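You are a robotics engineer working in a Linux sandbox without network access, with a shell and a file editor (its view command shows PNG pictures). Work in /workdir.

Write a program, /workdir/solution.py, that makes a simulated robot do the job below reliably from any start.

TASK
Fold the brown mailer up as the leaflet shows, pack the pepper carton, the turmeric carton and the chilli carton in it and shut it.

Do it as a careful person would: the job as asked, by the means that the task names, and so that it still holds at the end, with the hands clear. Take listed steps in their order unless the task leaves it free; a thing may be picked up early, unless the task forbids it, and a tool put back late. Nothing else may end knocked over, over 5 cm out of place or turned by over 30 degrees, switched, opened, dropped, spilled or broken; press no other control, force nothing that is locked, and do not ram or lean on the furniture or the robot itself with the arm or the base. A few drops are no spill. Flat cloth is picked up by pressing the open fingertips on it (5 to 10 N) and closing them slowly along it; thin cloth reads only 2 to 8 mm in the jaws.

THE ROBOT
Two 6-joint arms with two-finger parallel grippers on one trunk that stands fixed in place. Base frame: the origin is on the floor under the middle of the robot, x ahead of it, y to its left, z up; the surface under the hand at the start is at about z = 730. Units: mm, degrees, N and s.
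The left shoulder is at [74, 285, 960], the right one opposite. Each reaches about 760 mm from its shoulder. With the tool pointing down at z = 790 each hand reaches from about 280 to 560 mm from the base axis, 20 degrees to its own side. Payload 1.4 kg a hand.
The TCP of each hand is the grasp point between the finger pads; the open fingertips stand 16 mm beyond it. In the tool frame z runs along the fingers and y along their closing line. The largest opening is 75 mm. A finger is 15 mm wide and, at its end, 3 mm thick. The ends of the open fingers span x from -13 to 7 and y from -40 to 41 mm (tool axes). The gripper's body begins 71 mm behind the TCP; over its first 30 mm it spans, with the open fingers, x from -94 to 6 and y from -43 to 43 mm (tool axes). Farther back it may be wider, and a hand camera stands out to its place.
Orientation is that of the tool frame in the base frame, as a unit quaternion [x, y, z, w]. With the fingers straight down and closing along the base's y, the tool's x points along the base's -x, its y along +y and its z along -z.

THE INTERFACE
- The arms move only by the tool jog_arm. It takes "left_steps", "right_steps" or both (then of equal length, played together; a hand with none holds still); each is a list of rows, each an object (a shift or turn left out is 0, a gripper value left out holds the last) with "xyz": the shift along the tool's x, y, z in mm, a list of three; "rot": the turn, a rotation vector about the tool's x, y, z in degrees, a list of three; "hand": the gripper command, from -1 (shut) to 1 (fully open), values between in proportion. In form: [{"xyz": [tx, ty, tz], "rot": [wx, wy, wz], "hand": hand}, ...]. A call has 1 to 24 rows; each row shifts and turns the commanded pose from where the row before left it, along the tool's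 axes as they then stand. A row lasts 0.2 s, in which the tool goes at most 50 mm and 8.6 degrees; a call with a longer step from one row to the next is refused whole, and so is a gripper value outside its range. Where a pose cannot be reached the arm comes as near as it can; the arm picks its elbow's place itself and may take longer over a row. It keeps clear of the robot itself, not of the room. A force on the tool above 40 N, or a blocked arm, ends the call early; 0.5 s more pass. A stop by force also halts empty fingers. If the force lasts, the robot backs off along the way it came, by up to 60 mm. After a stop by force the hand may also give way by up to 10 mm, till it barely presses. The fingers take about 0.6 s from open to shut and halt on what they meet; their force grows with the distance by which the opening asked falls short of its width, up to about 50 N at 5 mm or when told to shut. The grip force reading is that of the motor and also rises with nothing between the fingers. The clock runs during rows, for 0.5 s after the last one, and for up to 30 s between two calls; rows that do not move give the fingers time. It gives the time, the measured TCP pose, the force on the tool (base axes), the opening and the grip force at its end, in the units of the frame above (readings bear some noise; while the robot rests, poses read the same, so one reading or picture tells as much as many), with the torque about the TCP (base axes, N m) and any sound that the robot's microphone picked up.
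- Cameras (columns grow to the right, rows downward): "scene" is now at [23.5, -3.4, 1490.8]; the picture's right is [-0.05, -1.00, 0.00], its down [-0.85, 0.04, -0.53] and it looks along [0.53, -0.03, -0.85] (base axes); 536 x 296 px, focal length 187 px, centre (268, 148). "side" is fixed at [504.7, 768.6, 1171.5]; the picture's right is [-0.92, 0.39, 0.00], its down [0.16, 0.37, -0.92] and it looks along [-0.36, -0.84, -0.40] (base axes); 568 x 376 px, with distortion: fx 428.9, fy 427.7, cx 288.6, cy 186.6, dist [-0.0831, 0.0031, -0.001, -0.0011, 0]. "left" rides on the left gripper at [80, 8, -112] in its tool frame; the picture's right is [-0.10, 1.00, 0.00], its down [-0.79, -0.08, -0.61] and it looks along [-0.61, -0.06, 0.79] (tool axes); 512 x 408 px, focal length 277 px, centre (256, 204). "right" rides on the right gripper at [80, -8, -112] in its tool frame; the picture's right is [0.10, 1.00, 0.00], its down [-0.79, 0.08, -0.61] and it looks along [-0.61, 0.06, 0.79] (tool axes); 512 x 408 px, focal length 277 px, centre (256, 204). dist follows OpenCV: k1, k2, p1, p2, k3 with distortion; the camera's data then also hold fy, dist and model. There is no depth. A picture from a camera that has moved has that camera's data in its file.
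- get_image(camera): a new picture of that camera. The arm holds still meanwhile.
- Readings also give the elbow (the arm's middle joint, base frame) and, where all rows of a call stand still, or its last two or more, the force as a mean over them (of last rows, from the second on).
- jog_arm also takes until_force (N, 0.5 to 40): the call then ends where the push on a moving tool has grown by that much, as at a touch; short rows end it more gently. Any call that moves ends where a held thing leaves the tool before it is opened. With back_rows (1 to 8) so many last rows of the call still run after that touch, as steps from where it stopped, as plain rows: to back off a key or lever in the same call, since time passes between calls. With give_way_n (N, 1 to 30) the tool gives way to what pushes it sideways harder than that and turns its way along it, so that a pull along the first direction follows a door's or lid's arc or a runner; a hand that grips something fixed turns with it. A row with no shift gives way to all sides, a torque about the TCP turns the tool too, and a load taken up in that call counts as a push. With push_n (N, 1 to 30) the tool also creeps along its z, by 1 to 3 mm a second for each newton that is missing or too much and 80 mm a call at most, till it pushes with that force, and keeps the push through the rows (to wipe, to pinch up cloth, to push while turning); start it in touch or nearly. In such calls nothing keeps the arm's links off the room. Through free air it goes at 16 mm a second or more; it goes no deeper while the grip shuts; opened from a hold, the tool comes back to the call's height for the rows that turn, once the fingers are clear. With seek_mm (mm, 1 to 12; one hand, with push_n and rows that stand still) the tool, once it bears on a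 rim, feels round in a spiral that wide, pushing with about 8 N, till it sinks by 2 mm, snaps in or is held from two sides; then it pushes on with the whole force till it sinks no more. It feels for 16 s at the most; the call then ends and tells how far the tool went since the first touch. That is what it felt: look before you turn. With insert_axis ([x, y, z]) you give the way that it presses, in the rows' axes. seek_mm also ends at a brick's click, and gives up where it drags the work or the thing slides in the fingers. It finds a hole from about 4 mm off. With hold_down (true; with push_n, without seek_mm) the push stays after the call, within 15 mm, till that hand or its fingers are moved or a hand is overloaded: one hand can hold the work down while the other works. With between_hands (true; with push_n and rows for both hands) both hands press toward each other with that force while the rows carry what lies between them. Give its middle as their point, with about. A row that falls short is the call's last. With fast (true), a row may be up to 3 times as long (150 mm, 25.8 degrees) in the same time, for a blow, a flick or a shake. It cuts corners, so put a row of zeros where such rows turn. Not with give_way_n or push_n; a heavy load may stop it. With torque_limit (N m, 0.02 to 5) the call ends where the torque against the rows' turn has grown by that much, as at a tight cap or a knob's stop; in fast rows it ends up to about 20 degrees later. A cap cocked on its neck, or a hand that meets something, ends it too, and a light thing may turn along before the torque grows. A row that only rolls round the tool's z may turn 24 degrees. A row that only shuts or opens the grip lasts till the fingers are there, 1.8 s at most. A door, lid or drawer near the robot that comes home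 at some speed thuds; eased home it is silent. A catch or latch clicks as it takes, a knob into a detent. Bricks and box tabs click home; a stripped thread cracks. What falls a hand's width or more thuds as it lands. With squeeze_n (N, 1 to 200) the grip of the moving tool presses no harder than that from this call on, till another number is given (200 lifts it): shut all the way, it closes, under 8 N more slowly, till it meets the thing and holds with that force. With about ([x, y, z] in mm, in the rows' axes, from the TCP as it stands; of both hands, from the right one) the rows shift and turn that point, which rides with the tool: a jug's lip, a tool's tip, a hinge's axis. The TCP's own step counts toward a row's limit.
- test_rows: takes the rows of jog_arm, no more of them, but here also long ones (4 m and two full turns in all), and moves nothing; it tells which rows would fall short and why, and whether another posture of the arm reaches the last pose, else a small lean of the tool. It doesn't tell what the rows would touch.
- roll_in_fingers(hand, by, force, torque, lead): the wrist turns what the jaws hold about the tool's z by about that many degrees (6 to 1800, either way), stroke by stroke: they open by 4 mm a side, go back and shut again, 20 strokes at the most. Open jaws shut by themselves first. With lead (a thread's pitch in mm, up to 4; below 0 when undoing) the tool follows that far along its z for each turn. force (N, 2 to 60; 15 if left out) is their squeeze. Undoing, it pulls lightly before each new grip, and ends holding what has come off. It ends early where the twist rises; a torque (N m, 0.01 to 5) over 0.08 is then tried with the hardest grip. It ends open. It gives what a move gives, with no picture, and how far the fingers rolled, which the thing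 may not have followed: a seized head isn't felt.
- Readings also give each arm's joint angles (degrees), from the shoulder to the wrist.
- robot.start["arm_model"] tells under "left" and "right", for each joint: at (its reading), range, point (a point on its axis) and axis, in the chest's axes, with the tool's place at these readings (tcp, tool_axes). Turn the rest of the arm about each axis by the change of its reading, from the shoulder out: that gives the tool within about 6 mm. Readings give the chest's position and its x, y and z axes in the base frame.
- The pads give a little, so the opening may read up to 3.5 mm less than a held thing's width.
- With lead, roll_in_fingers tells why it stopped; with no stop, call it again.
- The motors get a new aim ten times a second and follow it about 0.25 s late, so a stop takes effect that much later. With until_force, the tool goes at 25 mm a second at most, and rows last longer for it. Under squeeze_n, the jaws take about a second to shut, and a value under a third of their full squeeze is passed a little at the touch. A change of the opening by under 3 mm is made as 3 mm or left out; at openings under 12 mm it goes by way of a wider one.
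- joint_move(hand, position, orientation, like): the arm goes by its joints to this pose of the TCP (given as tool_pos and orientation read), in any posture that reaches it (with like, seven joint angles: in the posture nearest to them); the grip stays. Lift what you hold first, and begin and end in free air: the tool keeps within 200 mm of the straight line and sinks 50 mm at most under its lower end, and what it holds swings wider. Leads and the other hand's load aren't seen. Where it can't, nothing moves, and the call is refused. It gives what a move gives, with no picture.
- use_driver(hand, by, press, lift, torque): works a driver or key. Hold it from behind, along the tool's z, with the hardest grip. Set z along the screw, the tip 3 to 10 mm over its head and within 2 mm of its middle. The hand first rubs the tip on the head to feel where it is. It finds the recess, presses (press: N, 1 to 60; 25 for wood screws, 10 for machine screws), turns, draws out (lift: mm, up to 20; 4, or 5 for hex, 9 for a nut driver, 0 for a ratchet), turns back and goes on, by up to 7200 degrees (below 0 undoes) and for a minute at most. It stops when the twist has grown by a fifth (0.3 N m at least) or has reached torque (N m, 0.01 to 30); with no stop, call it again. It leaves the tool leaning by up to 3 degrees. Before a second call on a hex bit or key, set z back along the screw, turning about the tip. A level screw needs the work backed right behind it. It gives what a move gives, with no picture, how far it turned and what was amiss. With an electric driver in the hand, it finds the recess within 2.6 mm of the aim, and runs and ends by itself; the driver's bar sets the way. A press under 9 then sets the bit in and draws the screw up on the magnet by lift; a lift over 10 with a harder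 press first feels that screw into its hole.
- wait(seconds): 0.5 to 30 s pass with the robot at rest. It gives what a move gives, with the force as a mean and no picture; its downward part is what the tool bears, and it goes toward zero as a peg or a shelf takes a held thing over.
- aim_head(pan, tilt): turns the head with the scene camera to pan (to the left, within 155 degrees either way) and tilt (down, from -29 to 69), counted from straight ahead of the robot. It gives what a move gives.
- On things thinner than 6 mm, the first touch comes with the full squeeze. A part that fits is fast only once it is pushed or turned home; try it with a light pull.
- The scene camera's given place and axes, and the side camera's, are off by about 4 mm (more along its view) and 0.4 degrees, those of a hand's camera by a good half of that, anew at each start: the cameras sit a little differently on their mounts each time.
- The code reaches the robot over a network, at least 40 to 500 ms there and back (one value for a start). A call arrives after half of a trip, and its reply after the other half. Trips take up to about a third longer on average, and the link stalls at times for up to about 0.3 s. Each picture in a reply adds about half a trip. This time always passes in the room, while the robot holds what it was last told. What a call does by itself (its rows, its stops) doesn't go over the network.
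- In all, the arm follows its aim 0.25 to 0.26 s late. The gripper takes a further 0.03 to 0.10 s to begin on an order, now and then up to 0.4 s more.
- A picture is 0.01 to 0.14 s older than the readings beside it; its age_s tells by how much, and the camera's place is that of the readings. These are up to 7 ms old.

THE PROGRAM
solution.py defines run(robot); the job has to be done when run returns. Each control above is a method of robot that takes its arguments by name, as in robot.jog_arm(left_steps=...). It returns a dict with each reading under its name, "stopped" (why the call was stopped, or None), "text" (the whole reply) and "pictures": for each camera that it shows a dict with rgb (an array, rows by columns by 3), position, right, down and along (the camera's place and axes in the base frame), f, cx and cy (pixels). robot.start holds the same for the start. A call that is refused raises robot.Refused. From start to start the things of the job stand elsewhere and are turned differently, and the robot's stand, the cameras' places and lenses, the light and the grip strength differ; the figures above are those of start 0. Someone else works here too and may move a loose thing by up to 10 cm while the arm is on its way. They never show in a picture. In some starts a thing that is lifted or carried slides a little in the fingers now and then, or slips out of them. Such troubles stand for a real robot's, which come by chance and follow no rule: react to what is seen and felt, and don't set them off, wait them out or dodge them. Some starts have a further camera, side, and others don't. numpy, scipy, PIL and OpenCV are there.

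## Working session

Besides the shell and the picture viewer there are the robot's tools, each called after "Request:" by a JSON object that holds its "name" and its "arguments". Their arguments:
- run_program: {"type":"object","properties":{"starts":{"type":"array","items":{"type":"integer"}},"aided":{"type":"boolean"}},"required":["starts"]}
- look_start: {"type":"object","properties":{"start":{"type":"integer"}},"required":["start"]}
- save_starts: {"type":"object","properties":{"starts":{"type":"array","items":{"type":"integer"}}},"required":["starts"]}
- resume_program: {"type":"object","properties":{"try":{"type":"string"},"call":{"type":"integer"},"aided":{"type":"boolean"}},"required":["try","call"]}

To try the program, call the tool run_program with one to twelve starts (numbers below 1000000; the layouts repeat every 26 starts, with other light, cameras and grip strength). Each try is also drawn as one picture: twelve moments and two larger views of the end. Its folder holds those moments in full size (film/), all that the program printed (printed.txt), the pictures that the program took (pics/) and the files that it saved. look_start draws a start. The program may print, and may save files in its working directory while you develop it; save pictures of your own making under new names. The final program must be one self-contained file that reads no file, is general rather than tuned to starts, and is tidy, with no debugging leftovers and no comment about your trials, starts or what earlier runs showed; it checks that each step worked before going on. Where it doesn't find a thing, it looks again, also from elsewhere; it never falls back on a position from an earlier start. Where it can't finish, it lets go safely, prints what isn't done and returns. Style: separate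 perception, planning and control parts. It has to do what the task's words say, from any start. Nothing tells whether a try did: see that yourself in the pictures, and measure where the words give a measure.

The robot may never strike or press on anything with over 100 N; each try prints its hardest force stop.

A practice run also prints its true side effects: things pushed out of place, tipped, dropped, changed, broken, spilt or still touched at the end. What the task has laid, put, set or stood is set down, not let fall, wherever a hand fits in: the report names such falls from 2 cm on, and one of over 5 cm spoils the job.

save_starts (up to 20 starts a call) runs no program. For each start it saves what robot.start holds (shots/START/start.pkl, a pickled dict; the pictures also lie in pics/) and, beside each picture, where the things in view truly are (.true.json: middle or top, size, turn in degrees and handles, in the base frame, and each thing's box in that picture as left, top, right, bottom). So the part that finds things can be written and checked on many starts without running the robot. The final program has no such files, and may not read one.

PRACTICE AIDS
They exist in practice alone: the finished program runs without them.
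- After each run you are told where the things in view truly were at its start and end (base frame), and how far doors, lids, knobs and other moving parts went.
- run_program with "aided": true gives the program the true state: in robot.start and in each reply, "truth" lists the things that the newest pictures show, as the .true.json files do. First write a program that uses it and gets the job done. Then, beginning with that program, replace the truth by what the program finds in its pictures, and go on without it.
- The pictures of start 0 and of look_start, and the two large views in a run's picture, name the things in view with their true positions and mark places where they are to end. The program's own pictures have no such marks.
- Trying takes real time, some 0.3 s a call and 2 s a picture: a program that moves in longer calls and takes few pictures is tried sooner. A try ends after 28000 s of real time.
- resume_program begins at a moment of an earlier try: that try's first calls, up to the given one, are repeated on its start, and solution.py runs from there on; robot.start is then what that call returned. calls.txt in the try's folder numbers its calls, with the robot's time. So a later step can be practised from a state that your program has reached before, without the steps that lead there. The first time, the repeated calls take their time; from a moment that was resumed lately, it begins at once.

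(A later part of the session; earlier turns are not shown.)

```bash
cd /workdir && cat src/world.py src/route.py src/stage.py
```

```text
def panel_points(step=9.0):
    """Points spread over each panel and along its rim."""
    out = {}
    for name, (_, _, _, outline) in PANELS.items():
        rim = [a + (b - a) * t for a, b in zip(outline, np.roll(outline, -1, 0))
               for t in np.arange(0, 1, step / max(step, np.linalg.norm(b - a)))]
        lo, hi = outline.min(0), outline.max(0)
        contour = outline[:, :2].astype(np.float32)
        grid = [(u, v, 0.0) for u in np.arange(lo[0], hi[0], 1.6 * step) for v in np.arange(lo[1], hi[1], 1.6 * step)
                if cv2.pointPolygonTest(contour, (float(u), float(v)), True) > 4]
        out[name] = np.array(rim + grid)
    return out


PANEL_POINTS = panel_points()
SUFFIX = {RIGHT: 'R', LEFT: 'L'}
LOWEST = 'the lowest corner of the fingertips'
BOARD, BOARD_Z, BOARD_THICKNESS = np.array([900.0, 360.0]), 740.0, 10.0
CARTON = np.array([40.0, 62.0, 17.0])
CARTON_TOP = np.array([(u, v, 0.5) for u in (-0.5, 0, 0.5) for v in (-0.5, -0.17, 0.17, 0.5)]) * CARTON
CARTON_RIM = np.array([(u, v, 0) for u, v in product(np.linspace(-0.5, 0.5, 21), repeat=2) if max(abs(u), abs(v)) == 0.5]) * CARTON
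CARTON_CORNERS = np.array([(u, v, z) for u in (-0.5, 0.5) for v in (-0.5, 0.5) for z in (-0.5, 0.5)]) * CARTON


class World:
    """What is known of the things on the board. The board's y points away from the robot."""
    LEAFLET_GAP, LEAFLET_LEAN = 28.0, np.radians(30)

    def __init__(self):
        self.board = self.mailer = None
        self.angles = {name: 0.0 for name in PANELS if name != 'base'}
        self.cartons = {}

    def board_margin(self, points):
        """How far inside the board's edge these points are."""
        return (BOARD / 2 - np.abs((points[..., :2] - self.board[:2, 3]) @ self.board[:2, :2])).min(-1)

    def headroom(self, points):
        """How far points are above the board and in front of the leaflet, which leans back behind its far edge."""
        if self.board is None:
            return points[:, 2] - BOARD_Z
        _, y, z = apply(inv(self.board), points).T
        return np.minimum(z, (BOARD[1] / 2 + self.LEAFLET_GAP - y) * np.cos(self.LEAFLET_LEAN) + z * np.sin(self.LEAFLET_LEAN))

    def card(self, frame=None):
        """Points all over the mailer, where it is or at another pose."""
        frame, folds = self.mailer if frame is None else frame, panel_frames(self.angles)
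        return np.concatenate([apply(frame @ folds[name], points) for name, points in PANEL_POINTS.items()])

    def obstacles(self, but=None):
        """Points on all that stands above the board, with one carton left out."""
        points = [np.zeros((0, 3)) if self.mailer is None else self.card()]
        points = np.concatenate(points + [apply(T, CARTON_TOP) for name, T in self.cartons.items() if name != but])
        return points[points[:, 2] > BOARD_Z + 4]

    def in_box(self, name):
        return name in self.cartons and (np.abs(apply(inv(self.mailer), self.cartons[name][:3, 3])[:2]) < [70, 32]).all()

    def locked(self, side):
        """Whether a side wall stands by itself: one that is not latched springs half open."""
        return self.angles['outer' + SUFFIX[side]] > 80

    def free_to_roll(self, side):
        """Whether a side wall would pass the lid's wing, and its top come down on the back ear and not shut it out."""
        wing = 'wing' + SUFFIX[side]
        return self.angles['back'] > 79 and apply(panel_frames(self.angles)[wing], PANEL_POINTS[wing])[:, 1].min() > 41

    def loose_flaps(self):
        """The creases that a passing hand can turn."""
        ears = [ear + S for side, S in SUFFIX.items() for ear in ('fear', 'bear') if not self.locked(side)]
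        return ['lid', 'tuck', 'wingR', 'wingL'] + ears + ['front', 'back'] * (len(ears) == 4)


class Hand:
    """Aims of one hand, given in a frame and written for the right hand: the left one's are mirrored in u."""

    def __init__(self, frame, side, lean=(0, 0), camera=-45.0, tip=TIP, opening=0.0):
        self.frame, self.side = frame, side
        self.usual = dict(lean=lean, camera=camera, tip=tip, opening=opening)

    def __call__(self, u, v, z, force=(0, 0, 0), **changes):
        style = {**self.usual, **changes}
        (lean_u, lean_v), s = style['lean'], self.side
        camera = style['camera'] if s == RIGHT else 180 - style['camera']
        R = from_rotvec([-lean_v, s * lean_u, 0]) @ rot(Z, camera) @ np.diag([1.0, -1.0, -1.0])
        if style['tip'] is LOWEST:
            tip = TIP + np.clip(-8 * R[2], -1, 1) * [7, 3 + style['opening'] / 2, 0]
        else:
            tip = np.array(style['tip'], float) * [1, s, 1]
        F = self.frame[:3, :3]
        return Aim(apply(self.frame, [s * u, v, z]), F @ R, tip, F @ (np.array(force, float) * [s, 1, 1]), float(style['opening']))


class Router:
    """Finds ways through free air, past the things on the board and the other arm."""
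    ROOM = 14.0

    def __init__(self, arms, world):
        self.arms, self.world = arms, world

    def clearance(self, solids, things, other):
        """How far an arm is from the board and the things on it, and from the rest of the robot."""
        points, radii = solids.beads()
        room = min((self.world.headroom(points) - radii).min(), solids.distances(things).min(initial=99))
        return np.array([room, min((part.distances(points) - radii).min() for part in (TRUNK, other)) - 6])

    def steps(self, arm, stations):
        """Joint angles and openings along straight lines in joint space, a row apart."""
        path = []
        for (q0, w0), (q1, w1) in zip(stations, stations[1:]):
            poses = [arm.kin.fk(q0 + (q1 - q0) * t) for t in np.linspace(0, 1, 5)]
            D = [inv(a) @ b for a, b in zip(poses, poses[1:])]
            rows = max(max(np.linalg.norm(d[:3, 3]) / 36, np.linalg.norm(rotvec(d[:3, :3])) / 8.0) for d in D) * 4
            rows = max(1, int(np.ceil(max(rows, np.abs(q1 - q0).max() / 12, abs(w1 - w0) / 25))))
            path += [(q0 + (q1 - q0) * t, w0 + (w1 - w0) * t) for t in np.arange(1, rows + 1) / rows]
        return path

    def candidates(self, arm, goal):
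        start = arm.aim.moved(np.zeros(3))
        for height in (0, 45, 80, 125, 175, 235):
            for aside in (0, 70, 150):
                vias = []
                for aim in (start, goal):
                    lift = max(0.0, BOARD_Z + height - aim.point[2])
                    vias.append([aim.moved(lift * Z), aim.moved(lift * Z - arm.side * aside * Y)][:2 if aside else 1])
                stations = [(arm.solve(a), a.opening) for a in [start] + vias[0] + vias[1][::-1] + [goal]]
                stations = stations[:1] + [s for s in stations[1:-1] if arm.kin.margin(s[0]) > 1] + stations[-1:]
                stations = [s for k, s in enumerate(stations) if k == 0 or np.abs(s[0] - stations[k - 1][0]).max() > 0.01 or s[1] != stations[k - 1][1]]
                yield self.steps(arm, stations) or stations

    def way(self, side, goal, other_aim):
        """The shortest free path of one arm to an aim, and how far its clearance falls short."""
        arm, mate = self.arms[side], self.arms[-side]
        if arm.margin(goal) < 0:
            raise NoWay(f'the {arm.name} hand does not reach {goal.point.round()}')
        things, other = self.world.obstacles(), mate.solids(mate.solve(other_aim), other_aim.opening)
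        gap = lambda q, w: self.clearance(arm.solids(q, w), things, other)
        first = (arm.solve(arm.aim.moved(np.zeros(3))), arm.aim.opening)
        last = (arm.solve(goal), goal.opening)
        ends = [(first[0], gap(*first)), (last[0], np.maximum(gap(*last), [-99, 8]))]
        needed = lambda q: np.minimum(self.ROOM, np.minimum(*[g - 1 + 0.5 * np.abs(q - end).max() for end, g in ends]))
        best = None
        for path in sorted(self.candidates(arm, goal), key=len):
            short = 0.0
            for (q0, w0), (q1, w1) in zip([first] + path, path):
                short = max([short] + [max(needed(q) - gap(q, max(w0, w1))) for q in ((q0 + q1) / 2, q1)])
                if best and short >= best[1]:
                    break
            if best is None or short < best[1]:
                best = (path, short)
            if short <= 0:
                break
        return best

    def together(self, paths):
        """Whether both arms keep apart when they run their paths at once."""
        at = lambda s, k: self.arms[s].solids(*paths[s][min(k, len(paths[s]) - 1)])
        gaps = []
        for k in range(max(map(len, paths.values()))):
            points, radii = at(LEFT, k).beads()
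            gaps.append((at(RIGHT, k).distances(points) - radii).min())
        return min(gaps) > min(30.0, gaps[0] - 1, gaps[-1] - 1)

    def plan(self, goals):
        """A list of moves, each with the paths of one arm or both."""
        if len(goals) == 1:
            (side, goal), = goals.items()
            options = [{side: self.way(side, goal, self.arms[-side].aim)}]
        else:
            options = []
            for s in goals:
                options.append({s: self.way(s, goals[s], self.arms[-s].aim), -s: self.way(-s, goals[-s], goals[s])})
                if max(short for _, short in options[-1].values()) <= 0:
                    break
        worst = lambda option: max(short for _, short in option.values())
        option = min(options, key=worst)
        if worst(option) > self.ROOM - 4:
            raise NoWay(f'no free way ({worst(option):.0f} mm short)')
        paths = {s: path for s, (path, _) in option.items()}
        return [paths] if len(paths) == 2 and self.together(paths) else [{s: p} for s, p in paths.items()]


def way_between(first, last, count):
    """Poses along a straight, evenly turning way over the board."""
    turn = wrap(heading(last) - heading(first))
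    return [pose(rot(Z, turn * t) @ first[:3, :3], first[:3, 3] + (last - first)[:3, 3] * t) for t in np.linspace(0, 1, count)]


Pull = namedtuple('Pull', 'gap z opening longest cameras leans')


class Stager:
    """Picks places on the board, and how the hands stand there so that they keep clear of things and of the robot."""
    TIPS = 6
    BEST_PLACE, OVERHANG = np.array([382.0, 4.0]), 16.0
    SLOTS = [(-42, -48.5), (5, -3), (47, 43)]
    LANES = np.array([(u, v, 0) for u in range(100, 201, 20) for v in range(110, 191, 20)]
                     + [(s * u, v, 0) for s in (-1, 1) for u in range(190, 271, 20) for v in range(-45, 26, 14)])
    LEANS = [lean for lean in product(range(-60, 61, 12), range(-60, 37, 6)) if np.hypot(*lean) < 66]
    UPRIGHT = [lean for lean in LEANS if np.hypot(*lean) < 33]
    RAKE = Pull(14, 6, 28, 999, (-90, 90), [(0, v) for v in range(-50, 51, 10)])
    HOOKS = Pull(16, 6, 0, 75, (0, 180), LEANS), Pull(9, 9, 0, 75, (0, 180), LEANS)
    PRESSES = [Pull(0, 17, 0, 90, (90, -90, 45, 135, 0, 180), leans) for leans in (UPRIGHT, LEANS)]

    def __init__(self, arms, world):
        self.arms, self.world = arms, world

    def room(self, side, aim, things):
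        """The least clearance of an arm at an aim, its joints' limits included."""
        arm = self.arms[side]
        q = arm.solve(replace(aim, force=np.zeros(3)))
        margin = arm.kin.margin(q)
        if margin < -10:
            return 1.5 * margin
        solids = arm.solids(q, aim.opening)
        beads, sizes = solids.beads()
        each = solids.distances(things).min(1, initial=99)
        each[:self.TIPS] += 5
        floor = (self.world.headroom(beads) - sizes)[solids.owner >= self.TIPS].min() + 4
        return min(1.5 * margin, floor, (TRUNK.distances(beads) - sizes).min() - 8, each.min())

    def gap(self, aims):
        """How far the arms are apart at these aims."""
        right, left = (self.arms[side].solids(self.arms[side].solve(aims[side]), aims[side].opening) for side in (RIGHT, LEFT))
        beads, sizes = left.beads()
        return (right.distances(beads) - sizes).min()

    def work_place(self, at_edge=False):
        """Where the mailer faces the robot; at the edge, the right corner of its flat front wall overhangs the board."""
        board, corner = self.world.board, apply(level(0, 0, -90, 0), [70, -87, 0])
        spots = np.mgrid[-400:401, slice(1) if at_edge else slice(-9, 28, 3), :1].reshape(3, -1).T - (BOARD[1] / 2 + self.OVERHANG) * Y
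        spots = (apply(board, spots) - corner)[:, :2]
        return level(*spots[np.argmin((spots - self.BEST_PLACE) ** 2 @ [3, 1])], -90, BOARD_Z + 1)

    def taken_ground(self, goal):
        """Points on the board that the blank passes on its way to a goal, or the fingers as they slide under it there."""
        points = [self.world.card(frame) for frame in way_between(self.world.mailer, goal, 9)] + [apply(goal, self.LANES)]
        points.append(apply(self.work_place(), self.LANES[self.LANES[:, 1] < 100]))
        return cKDTree(np.concatenate(points)[:, :2])

    def in_the_way(self, goal):
        ground = self.taken_ground(goal)
        return [name for name, T in self.world.cartons.items() if ground.query(apply(T, CARTON_TOP)[:, :2])[0].min() < 14]

    def nearer_hand(self, name):
        return min(self.arms, key=lambda side: np.linalg.norm(self.arms[side].kin.base - self.world.cartons[name][:3, 3]))

    def free_runs(self, name, spots):
        """What a carton lacks on its straight ways to these spots: room beside other things, and the board under it."""
        start = self.world.cartons[name][:2, 3]
        others = [apply(T, CARTON_TOP) for other, T in self.world.cartons.items() if other != name]
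        things = cKDTree(np.concatenate([self.world.card()] + others)[:, :2])
        room = things.query(start + (spots - start)[:, None] * np.linspace(0.1, 1, 10)[:, None])[0]
        lacks = [42 - self.world.board_margin(spots), min(42, things.query(start)[0] - 4) - room.min(1)]
        return np.maximum(lacks, 0).sum(0), room[:, -1]

    def free_spot(self, side, name, ground=None):
        """A place on the board to which a carton can be drawn straight, and where the hand can take it however it lies."""
        spots = np.mgrid[200:720:10, -460:461:10].reshape(2, -1).T.astype(float)
        length, reach = (np.linalg.norm(spots - point[:2], axis=1) for point in (self.world.cartons[name][:, 3], self.arms[side].kin.base))
        lack, room = self.free_runs(name, spots)
        lack += np.maximum(30 - length, 0) + (np.maximum(60 - ground.query(spots)[0], 0) if ground else 0)
        ease = np.minimum(np.min([spots[:, 0] - 320, 515 - reach, room - 70], 0), 25)
        return spots[np.argmax(ease * (0.3 if ground else 1) - 10 * lack - 0.06 * length)]

    def facing(self, side, point):
        """A frame on the board whose v points away from an arm's foot."""
        out = point[:2] - self.arms[side].kin.base[:2]
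        return level(*point[:2], np.degrees(np.arctan2(out[1], out[0])) - 90, BOARD_Z)

    @staticmethod
    def hovering(aim):
        return aim.moved(25 * Z).backed(35).opened(60 - 30 * abs(aim.R[2, 1]))

    def fingertip(self, side, hand, spot, leans, things):
        """The room of a hand whose fingertips come down on a spot, and its aim, at the least of these leans that leaves enough."""
        best = -99, None
        for lean in sorted(leans, key=np.linalg.norm):
            aim = hand(*spot, lean=lean)
            if self.arms[side].margin(aim) > 3:
                room = min(self.room(side, at, things) for at in (aim, aim.moved(25 * Z), self.hovering(aim)))
                best = max(best, (min(room, 14) - 0.06 * np.linalg.norm(lean), aim), key=lambda option: option[0])
                if room > 12:
                    break
        return best

    def carton_pull(self, side, name, goal):
        """The first and last aims of a pull towards a goal, and where it leaves the carton.

        Two fingertips rake it along from behind. Where they can't, one hooks it, or else presses on its top, for a short way."""
        carton, things = self.world.cartons[name], self.world.obstacles(but=name)
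        whole = np.append(goal - carton[:2, 3], 0)
        pulls = [*product((self.RAKE, self.HOOKS[0], self.PRESSES[0]), [0]), *product(self.HOOKS, (0, 25, -25, 50, -50)), (self.PRESSES[1], 0)]
        for (gap, z, opening, longest, cameras, leans), swerve in pulls:
            length, way = min(np.linalg.norm(whole), longest), rot(Z, swerve) @ unit(whole)
            frame, end = level(*carton[:2, 3], np.degrees(np.arctan2(way[1], way[0])) + 90, BOARD_Z), (carton[:3, 3] + length * way)[:2]
            if swerve and self.free_runs(name, end[None])[0] > 8:
                continue
            rim = apply(inv(frame) @ carton, CARTON_RIM)
            behind = gap and gap + rim[np.abs(rim[:, 0]) < 12 + opening / 2, 1].max()
            for camera in cameras:
                hand = Hand(frame, side, camera=camera, tip=LOWEST, opening=opening)
                room, first = self.fingertip(side, hand, (0, behind, z), leans, things)
                if room > 1:
                    room, last = self.fingertip(side, hand, (0, min(behind, 22) - length, z), leans, things)
                if room > 1:
                    return *(replace(aim, force=Z * (0 if gap else -11)) for aim in (first, last)), end
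        raise Trouble(f'the {name} carton is out of reach')

    def carton_hold(self, side, frame, lean, opening):
        return Hand(frame, side, lean=(0, -lean), camera=-90, opening=opening)(0, -3, 0)

    def carton_grip(self, side, name):
        """How far the hand leans, and its aim, to take a carton across its width; None where there is no room for it."""
        things, options = self.world.obstacles(but=name), []
        for lean in (22, 27, 32, 37):
            for half in (0, 180):
                aim = self.carton_hold(side, self.world.cartons[name] @ pose(rot(Z, half)), lean, 66)
                room = min(self.room(side, aim.moved(z * Z), things) for z in (0, 45))
                options.append((min(room, 12) - 0.1 * abs(lean - 34), lean, aim))
        room, *grip = max(options, key=lambda option: option[0])
        return grip if room > 4 else None

    def held_carton(self, aim, lean):
        """The pose of a carton in a hand at an aim."""
        return aim.pose() @ inv(self.carton_hold(RIGHT, np.eye(4), lean, 0).pose())

    def carton_place(self, side, lean, nudge=0.0):
        """Aims over the first free slot, down in it and at its end. Near a wall the carton is tilted."""
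        packed = [apply(inv(self.world.mailer), T[:3, 3])[0] for name, T in self.world.cartons.items() if self.world.in_box(name)]
        down, home = max(self.SLOTS, key=lambda slot: min([abs(slot[1] - u) for u in packed] + [30]))

        def hold(u, lift):
            tilt = np.clip((abs(u) - 32) * 0.75, 0, 14)
            frame = self.world.mailer @ pose(rot(Y, -np.sign(u) * tilt), [u, 6, 9.5 + lift + tilt / 3])
            return self.carton_hold(side, frame, lean, 30)

        return hold(down + nudge, 72), hold(down + nudge, 1.5), hold(home, 0)

    def drag(self, goal):
        """The way of the blank in one stroke towards a goal, and of the two fingertips that press on it."""
        first, turn = self.world.mailer, wrap(heading(goal) - heading(self.world.mailer))
        pivot = pose(p=[0, 60, 0])
        strokes = int(np.ceil(abs(turn) / 50 + 1e-6))
        frames = [F @ inv(pivot) for F in way_between(first @ pivot, goal @ pivot, 6 * strokes + 1)[:7]]
        across = frames[3][1, :3]
        ring = 12 * np.array([(np.cos(a), np.sin(a), 0) for a in np.arange(8) * np.pi / 4])
        things, options = self.world.obstacles(), []
        for v, half, left, camera in product((0, 30, 60, 100, 140), (110, 90, 70), (0, 25, 50), (-70, -40)):
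            spots = {s: v * Y + (left - s * half) * across for s in self.arms}
            if any((panel_at(spot + ring) < 0).any() for spot in spots.values()):
                continue
            ways = {s: [Hand(level(*apply(F, spot)[:2], -90, BOARD_Z + 1), s, (7, -6), camera, LOWEST)(0, 0, 1) for F in frames]
                    for s, spot in spots.items()}
            ends = [{s: way[k] for s, way in ways.items()} for k in (0, -1)]
            room = [min(self.room(s, aim, things), self.world.board_margin(aim.point) - 14) for end in ends for s, aim in end.items()]
            room += [self.gap(end) - 18 for end in ends]
            options.append((min(*room, 12) + 0.06 * half - 0.01 * (v + left) - 0.002 * camera, ways))
        return frames[-1], max(options, key=lambda option: option[0])[1]

    def viewpoint(self, side, frame, spot, lean, camera, distance):
        """An aim at which a spot of a frame lies in the clear upper part of a hand's picture."""
        return Hand(frame, side, lean, camera, np.array([80, -8, -112]) + distance * unit([-0.36, 0.03, 0.93]), 75)(*spot)

    def aside(self, side):
        """A hand out of the head's view of the board."""
        return Hand(level(300, 0, -90, BOARD_Z), side, lean=(10, -10), opening=75)(430, -20, 240)

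    def at_rest(self, side):
        """A hand beside the mailer, out of the other's way."""
        return Hand(level(*self.world.mailer[:2, 3], -90, BOARD_Z), side, lean=(20, -10), camera=-60, opening=75)(190, -30, 130)
```

```bash
cd /workdir && cat src/strokes.py src/cartons.py src/main.py
```

```text
@dataclass
class Key:
    """An aim of the working hand, and the crease angles to expect when it is there."""
    aim: Aim
    angles: dict = field(default_factory=dict)


def polar(hand, hinge, out):
    """Aims about a level crease: radius, fold angle and the push that the crease needs."""
    hinge, out = np.array([*hinge, 0.0]), np.array([*out, 0.0])

    def at(radius, angle, push=0.0, **style):
        c, s = np.cos(np.radians(angle)), np.sin(np.radians(angle))
        return hand(*(hinge + radius * (c * out + s * Z)), force=push * (c * Z - s * out), **style)
    return at


class Strokes:
    """The ways of the fingers for each fold, laid out on the mailer as it was last seen.

    Card springs back to a little over half of its fold, so each crease is folded almost flat to leave it square."""
    CLAMP_Z = 20.0

    def __init__(self, world):
        self.world = world

    def hand(self, side, **style):
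        return Hand(self.world.mailer, side, **style)

    def press(self, side, u, v, lean, camera):
        return self.hand(side, lean=lean, camera=camera, tip=LOWEST)(u, v, 1, force=(0, 0, -15))

    def flap_press(self, side):
        """Both fingertips, wide apart, on a side flap: they keep the blank from turning."""
        return self.hand(side, lean=(40, 0), camera=0, tip=(7, 0, 16), opening=54)(160, 0, 1, force=(0, 0, -22))

    def wall_grip(self, side, u, lean, frame=None):
        """The front wall between the fingers."""
        return Hand(self.world.mailer if frame is None else frame, side, (lean, 0), 0, (0, 0, 0))(u, -46, 37)

    def tipped(self, aim, side, angle):
        """An aim that rides with the mailer as this is tipped over its bottom edge on one side."""
        T = turn_about(apply(self.world.mailer, [side * 85, 0, 0]), self.world.mailer[:3, 1], side * angle)
        return replace(aim, point=apply(T, aim.point) + 2 * Z, R=T[:3, :3] @ aim.R, force=np.zeros(3))

    def front_wall(self):
        """Under the corner that overhangs the board; up and over; and back."""
        hand = self.hand(RIGHT, lean=(5, -16), camera=0, tip=(2, 0, 16))
        at = polar(hand, (70, -46), (0, -1))
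        fold = lambda *angles: [Key(at(39, angle), {'front': angle}) for angle in angles]
        return ([Key(hand(70, -114, 18)), Key(hand(70, -112, -9)), Key(hand(70, -87, -8))] + fold(10, 32, 55),
                fold(75, 95, 115, 135, 148, 158), fold(140, 115, 90) + [Key(at(45, 60), {'front': 88})])

    def behind_back(self, radius, angle, push, lean, back, lid=0):
        at = polar(self.hand(RIGHT, camera=-90, tip=(4, 0, 16)), (52, 46), (0, 1))
        return Key(at(radius, angle, push, lean=lean), {'back': back, 'lid': lid})

    def under_lid(self, u, v, z, lean=(54, -4), back=0, lid=0, wing=0):
        return Key(self.hand(RIGHT, lean=lean, camera=-90, tip=(4, 0, 16))(u, v, z), {'back': back, 'lid': lid, 'wingR': wing})

    def lid_lift(self):
        """From under the wing up to past square, back, and out to the right."""
        under, behind = self.under_lid, self.behind_back
        return [under(78, 149, 11, (54, -4), 12, 5, 28), under(54, 143, 26, (54, -2), 25, 8, 44), under(52, 128, 56, (53, 2), 38, 12, 40),
                under(52, 104, 76, (52, 6), 52, 16, 28), *self.back_rise(), behind(74, 114, 2.5, (36, 8), 110, 6), behind(76, 85, 0, (46, 12), 80),
                behind(78, 62, 0, (50, 10), 62), under(52, 114, 42, (52, 6), 53, 0, 23), under(150, 136, 40, (52, 2), 53, 0, 23)]

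    def back_rise(self):
        behind = self.behind_back
        return [behind(78, 66, 2, (50, 10), 62, 12), behind(76, 85, 2.2, (46, 12), 80, 14), behind(75, 105, 2.5, (40, 10), 100, 10)]

    def back_wall(self):
        """In behind the back wall and up; over until the lid lies on the base; and away."""
        under, behind, back = self.under_lid, self.behind_back, self.world.angles['back']
        way_in = [under(150, 136, 40, (52, 2), back, 0, 23), behind(78, min(back - 20, 50), 0, (52, 6), back)]
        over = [behind(56, 141, 4, (20, 3), 140, 6), behind(45, 151, 6, (14, 0), 150), behind(44, 155, 7, (12, 0), 154, -5)]
        away = [behind(48, 140, 0, (24, 5), 135), behind(46, 110, 0, (42, 10), 108), behind(44, 85, 0, (48, 14), 88), behind(44, 60, 0, (48, 14), 88),
                under(135, 78, 45, (48, 14), 88, 0, 18)]
        return way_in + self.back_rise() + [behind(72, 125, 3, (30, 6), 120, 8)], over, away

    def ear(self, side, wall):
        """A fingertip's way round an ear's crease, and away. The back wall gives, the less the lower its ear is pressed."""
        rest, ear, keys = self.world.angles[wall], wall[0] + 'ear', []
        if wall == 'front':
            table = [(-45, rest, (34, -73), (28, -3), 0), (0, rest, (36, -73), (32, -3), 0), (45, rest, (38, -73), (38, 0), 0),
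                     (90, rest, (40, -73), (38, 0), 0), (130, rest, (41, -73), (34, 0), -10), (168, rest, (39, -73), (32, 0), -20)]
        else:
            start = min(self.world.angles[ear + SUFFIX[side]] - 28, -45)
            table = [(start, rest, (29, 70), (42, 8), -90), (0, rest + 2, (29, 69), (44, 4), -90), (45, 87, (30, 65), (54, -10), -100),
                     (90, 86, (32, 61), (56, -22), -111), (125, 80, (34, 58), (53, -35), -123), (166, 74, (34, 58), (51, -41), -128)]
        for angle, tilt, (radius, v), lean, camera in table:
            frame = panel_frames({wall: tilt, ear + 'R': angle})[ear + 'R']
            aim = self.hand(side, lean=lean, camera=camera)(*apply(frame, [83 + radius, v, -4]), force=frame[:3, 2] * max(angle, 0) / 70)
            keys.append(Key(aim, {wall: tilt, ear + SUFFIX[side]: max(angle, 0)}))
        return keys, [keys[4], Key(keys[4].aim.backed(60), {wall: rest if wall == 'front' else 80, ear + SUFFIX[side]: 90})]

    def side_wall(self, side):
        """The inner finger's way under a side flap, up and over; then both fingers close on the double wall."""
        hand, S = self.hand(side, camera=-90, lean=(45, -10)), SUFFIX[side]

        def key(outer, over, lean, opening=0.0):
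            frame = panel_frames({'outerR': outer, 'topR': over / 2, 'innerR': over / 2})['innerR']
            aim = hand(*apply(frame, [178, -6, -2]), force=frame[:3, 2] * min(over, 80) / 35, lean=lean, opening=opening, tip=(0, opening / 2 + 1, 16))
            return Key(aim, {'outer' + S: outer, 'top' + S: over / 2, 'inner' + S: over / 2})

        under = [hand(228, -10, 24), hand(214, -10, 7), hand(180, -8, 7)]
        roll = [key(8, 6, (45, -10)), key(22, 20, (45, -14)), key(45, 41, (42, -20)), key(68, 60, (34, -26), 20), key(85, 80, (24, -28), 50),
                key(86, 110, (20, -28), 50)]
        shut = [Key(hand(79, -6, 27, lean=(10, -28), opening=26)), Key(self.wall_clamp(side, 0, 24), {'outer' + S: 90, 'top' + S: 88, 'inner' + S: 92})]
        return under, roll, shut

    def over_wall(self, side):
        """The inner finger's way onto a side wall that has sprung half open."""
        hand = self.hand(side, camera=-90, lean=(34, -28), opening=50, tip=(0, 26, 16))
        return [Key(hand(u, -6, z)) for u, z in ((98, 80), (92, 58), (55, 56))]

    def wall_clamp(self, side, tilt, opening=0, force=(0, 0, 0)):
        """A side wall between the fingers, which are tilted inwards: the outer one lies on its top, the inner one presses its foot."""
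        slant = np.radians(tilt)
        beyond = (52 - self.CLAMP_Z) * np.tan(slant)
        u = 88 + beyond - max(opening, 8 + beyond) / 2 / np.cos(slant)
        return self.hand(side, camera=-90, lean=(-tilt, -28))(u, -6, self.CLAMP_Z, opening=opening, force=force)

    def row_push(self, side):
        """With a side wall between the open fingers, the inner one goes down along it and pushes the cartons off it."""
        hand, end = self.hand(side, camera=-90, lean=(0, -32), opening=44, tip=(0, 22, 16)), 65 - 3 * side
        way = [hand(u, -1, z) for u, z in ((68, 32), (80, 28), (80, 11), (end, 11), (end + 5, 24))]
        return [way[0].backed(55), *way, way[-1].backed(65)]

    def lid_frame(self, slope, back=None):
        """The frame of the lid's crease: u along it, z along the lid and v out of its outer face."""
        back = np.radians(self.world.angles['back'] if back is None else back)
        return self.world.mailer @ pose(rot(X, slope - 90), [0, 46 + 52 * np.cos(back), 52 * np.sin(back)])

    def lid_hand(self, side, slope):
        return Hand(self.lid_frame(slope), side, lean=(70, 0), camera=0)

    def lid_grip(self, side, slope, opening=0.0):
        """The lid between the fingers, from its side."""
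        return self.lid_hand(side, slope)(59, 0, 29, opening=opening)

    def lid_release(self, side, slope):
        """The front finger gives way to the wing as it springs back, and the hand draws off sideways."""
        hand = self.lid_hand(side, slope)
        wide, out = hand(59, 2, 29, tip=(0, -28, 16), opening=56), hand.frame[:3, 1]
        return [hand(59, 0, 29), wide, wide.backed(45).moved(4 * out), wide.backed(75).moved(8 * out)]

    def wing(self, side, slope):
        """The back finger's way round a wing's crease; it ends with the wing squeezed flat onto the lid."""
        hand, wing = self.lid_hand(side, slope), 'wing' + SUFFIX[side]

        def key(angle, radius, opening):
            c, s = np.cos(np.radians(angle)), np.sin(np.radians(angle))
            push = max(angle, 0) / 55 * (opening > 30)
            return Key(hand(77 + radius * c + 2 * s, 2 * c - radius * s, 44 - max(angle - 90, 0) / 7, force=(-push * s, -push * c, 0),
                            tip=(0, opening / 2 + 1, 16), opening=opening), {wing: max(angle, 0)})

        return [key(-40, 32, 50), key(0, 32, 50), key(45, 32, 52), key(90, 32, 56), key(125, 31, 52), key(150, 27, 34), key(165, 22, 16),
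                Key(self.lid_grip(side, slope), {wing: 172})]

    def tuck(self, side, slope, tuck, opening, lean=0, push=0.0, inward=0.0):
        """The front finger on the tuck's outer face, with the other finger behind the lid."""
        lid, c, s = self.lid_frame(slope), np.cos(np.radians(tuck)), np.sin(np.radians(tuck))
        point = apply(lid, [0, 2 * c - 33 * s, 90 - inward + 33 * c + 2 * s])
        hand = Hand(pose(self.world.mailer[:3, :3] @ rot(X, lean), point), side, (25, 0), 0, (7, opening / 2 + 1, 16), opening)
        return Key(replace(hand(12, 0, 0), force=-push * lid[:3, :3] @ [0, c, s]), {'lid': slope - self.world.angles['back'], 'tuck': max(tuck, 0)})

    def lid_top(self, side, slope, opening, lean, force):
        """The back finger on the lid's outer face."""
        frame = pose(self.world.mailer[:3, :3] @ rot(X, lean), apply(self.lid_frame(slope), [0, 1.5, 58]))
        aim = Hand(frame, side, (25, 0), 0, (7, -opening / 2 - 1, 16), opening)(12, 0, 0)
        return Key(replace(aim, force=-force * Z), {'lid': slope - self.world.angles['back'], 'tuck': 92})


class CartonFinder:
    """Finds the cartons on the board by their colour against the wood, and fits a box's outline to each."""
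    COLOURS = {'pepper': (-0.35, -0.06), 'turmeric': (-0.02, 0.57), 'chilli': (0.65, 0.01)}
    MIDDLE = BOARD_Z + CARTON[2] / 2

    def __init__(self, picture, world):
        self.picture, self.world = picture, world
        self.pixels = np.dstack(np.indices(picture.free.shape)[::-1]).astype(float)
        ground = picture.on_plane(self.pixels, BOARD_Z)
        way = np.linalg.norm(ground - picture.camera[:3, 3], axis=2)
        margin = world.board_margin(ground)
        self.on_wood, self.over_wood = ((picture.free > 0.5) & (margin > least) for least in (3 + 0.008 * way, -35))
        self.pixel_area = (way / picture.f) ** 2
        chroma = -np.diff(picture.logs, axis=2)
        self.chroma = chroma - (np.median(chroma[self.on_wood], axis=0) if self.on_wood.any() else 0)

    def blob(self, name):
        """The outline of the largest patch of a carton's colour or None, and the pixels that tell.

        Those just beyond the board's edge don't, where the table has that colour too."""
        colour = np.array(self.COLOURS[name])
        along, across = (self.chroma @ axis / (colour @ colour) for axis in (colour, [-colour[1], colour[0]]))
        rim = self.over_wood & ~self.on_wood
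        known = self.on_wood if (along[rim] > 0.3).sum() > 0.25 * rim.sum() else self.over_wood
        mask = np.uint8(known & (along > 0.55) & (np.abs(across) < 0.45 * along))
        size = 1 + 2 * int(5 / np.sqrt(np.median(self.pixel_area[mask > 0]))) if mask.any() else 1
        count, labels = cv2.connectedComponents(cv2.dilate(mask, np.ones((size, size))))
        areas = np.bincount(labels.ravel(), (mask * self.pixel_area).ravel(), count)
        return cv2.convexHull(np.int32(self.pixels[(labels == areas.argmax()) & (mask > 0)])) if areas.max() > 350 else None, known

    def outline(self, x):
        corners, _ = self.picture.project(apply(level(*x, self.MIDDLE), CARTON_CORNERS))
        return cv2.convexHull(np.float32(corners))[:, 0]

    def cover(self, x, pixels):
        """How much of each pixel a carton at (x, y, yaw) covers."""
        hull = self.outline(x)
        normals = (np.roll(hull, -1, 0) - hull) @ [[0, 1], [-1, 0]]
        normals /= np.linalg.norm(normals, axis=1, keepdims=True)
        return np.clip((pixels @ normals.T - (hull * normals).sum(1)).min(1) + 0.5, 0, 1)

    def find(self, name):
        """By how many millimetres a carton's pose may be off, and that pose; or None."""
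        picture, (hull, known) = self.picture, self.blob(name)
        if hull is None:
            return None
        patch = cv2.fillConvexPoly(np.zeros(known.shape, np.uint8), hull, 1) > 0
        centre = picture.on_plane(self.pixels[patch].mean(0), self.MIDDLE)
        points = picture.on_plane(self.pixels, self.MIDDLE + 6)
        near = np.linalg.norm(points - centre, axis=2) < 75
        stride = max(1, int(np.sqrt(near.sum() / 5000)))
        near &= (self.pixels % stride == 0).all(2)
        frames = [self.world.mailer @ F for F in panel_frames(self.world.angles).values()]
        unseen = ~known[near] | covered(points[near], picture.camera[:3, 3], frames)
        votes, pixels = np.where(patch[near], 1.0, np.where(unseen, -0.03, -1.0)), self.pixels[near]
        score = lambda x: 100 * self.cover(x, pixels) @ votes / patch[near].sum()
        x, fit = max((climb(score, [*centre[:2], yaw], [6, 6, 12], 5) for yaw in (0, 60, 120)), key=lambda found: found[1])
        shown = patch.sum() / cv2.contourArea(self.outline(x))
        doubt = np.sqrt(self.pixel_area[patch].mean()) + 40 * max(0.0, 0.8 - shown) + 0.2 * max(0.0, 88 - fit)
        return (doubt, level(*x, self.MIDDLE)) if fit > 60 and shown > 0.2 else None


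class Eyes:
    """Takes pictures and keeps the world up to date with them."""

    def __init__(self, robot, arms, world):
        self.robot, self.arms, self.world = robot, arms, world
        self.tracker = Tracker(arms, world)

    def picture(self, side=None, carton=None):
        """A picture from a hand's camera or the head's, without the robot and a carton that it holds."""
        arm = self.arms.get(side)
        name = arm.name if arm else 'scene'
        picture = Picture(self.robot.get_image(camera=name)['pictures'][name], arm)
        picture.hide(TRUNK)
        for other in self.arms.values():
            picture.hide(other.solids(other.joints(), other.width))
        if carton is not None:
            picture.hide(Solids([carton], [CARTON / 2], [3.0]))
        return picture

    def find_blank(self, scene):
        """Looks all over the head's picture for the board and the flat blank."""
        view = TopView(scene, BOARD_Z)
        if self.world.board is None:
            self.world.board, _ = view.find_board()
        self.world.mailer = view.find_blank(self.world)[0] @ pose(p=Z)
        self.tracker.loosen(6, 2)
        return self.tracker.update([scene])

    def find_mailer(self, scene):
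        """Looks in the head's picture for the mailer as it was last folded."""
        self.world.mailer = level(*next(self.tracker.hunt([scene])), BOARD_Z + 1)
        return True

    def find_cartons(self, pictures, names=CartonFinder.COLOURS, doubt=np.inf):
        """Notes the cartons that these pictures show, and tells by how much each may be off."""
        finders, doubts = [CartonFinder(picture, self.world) for picture in pictures], {}
        for name in names:
            if found := [sight for finder in finders if (sight := finder.find(name)) and sight[0] < doubt]:
                doubts[name], self.world.cartons[name] = min(found, key=lambda sight: sight[0])
        return doubts


def run(robot):
    job = Job(robot)
    try:
        job.work()
    except (Failure, Trouble, robot.Refused) as failure:
        print(f'Not done: {failure}, and the steps after it.')
        job.give_up()
```

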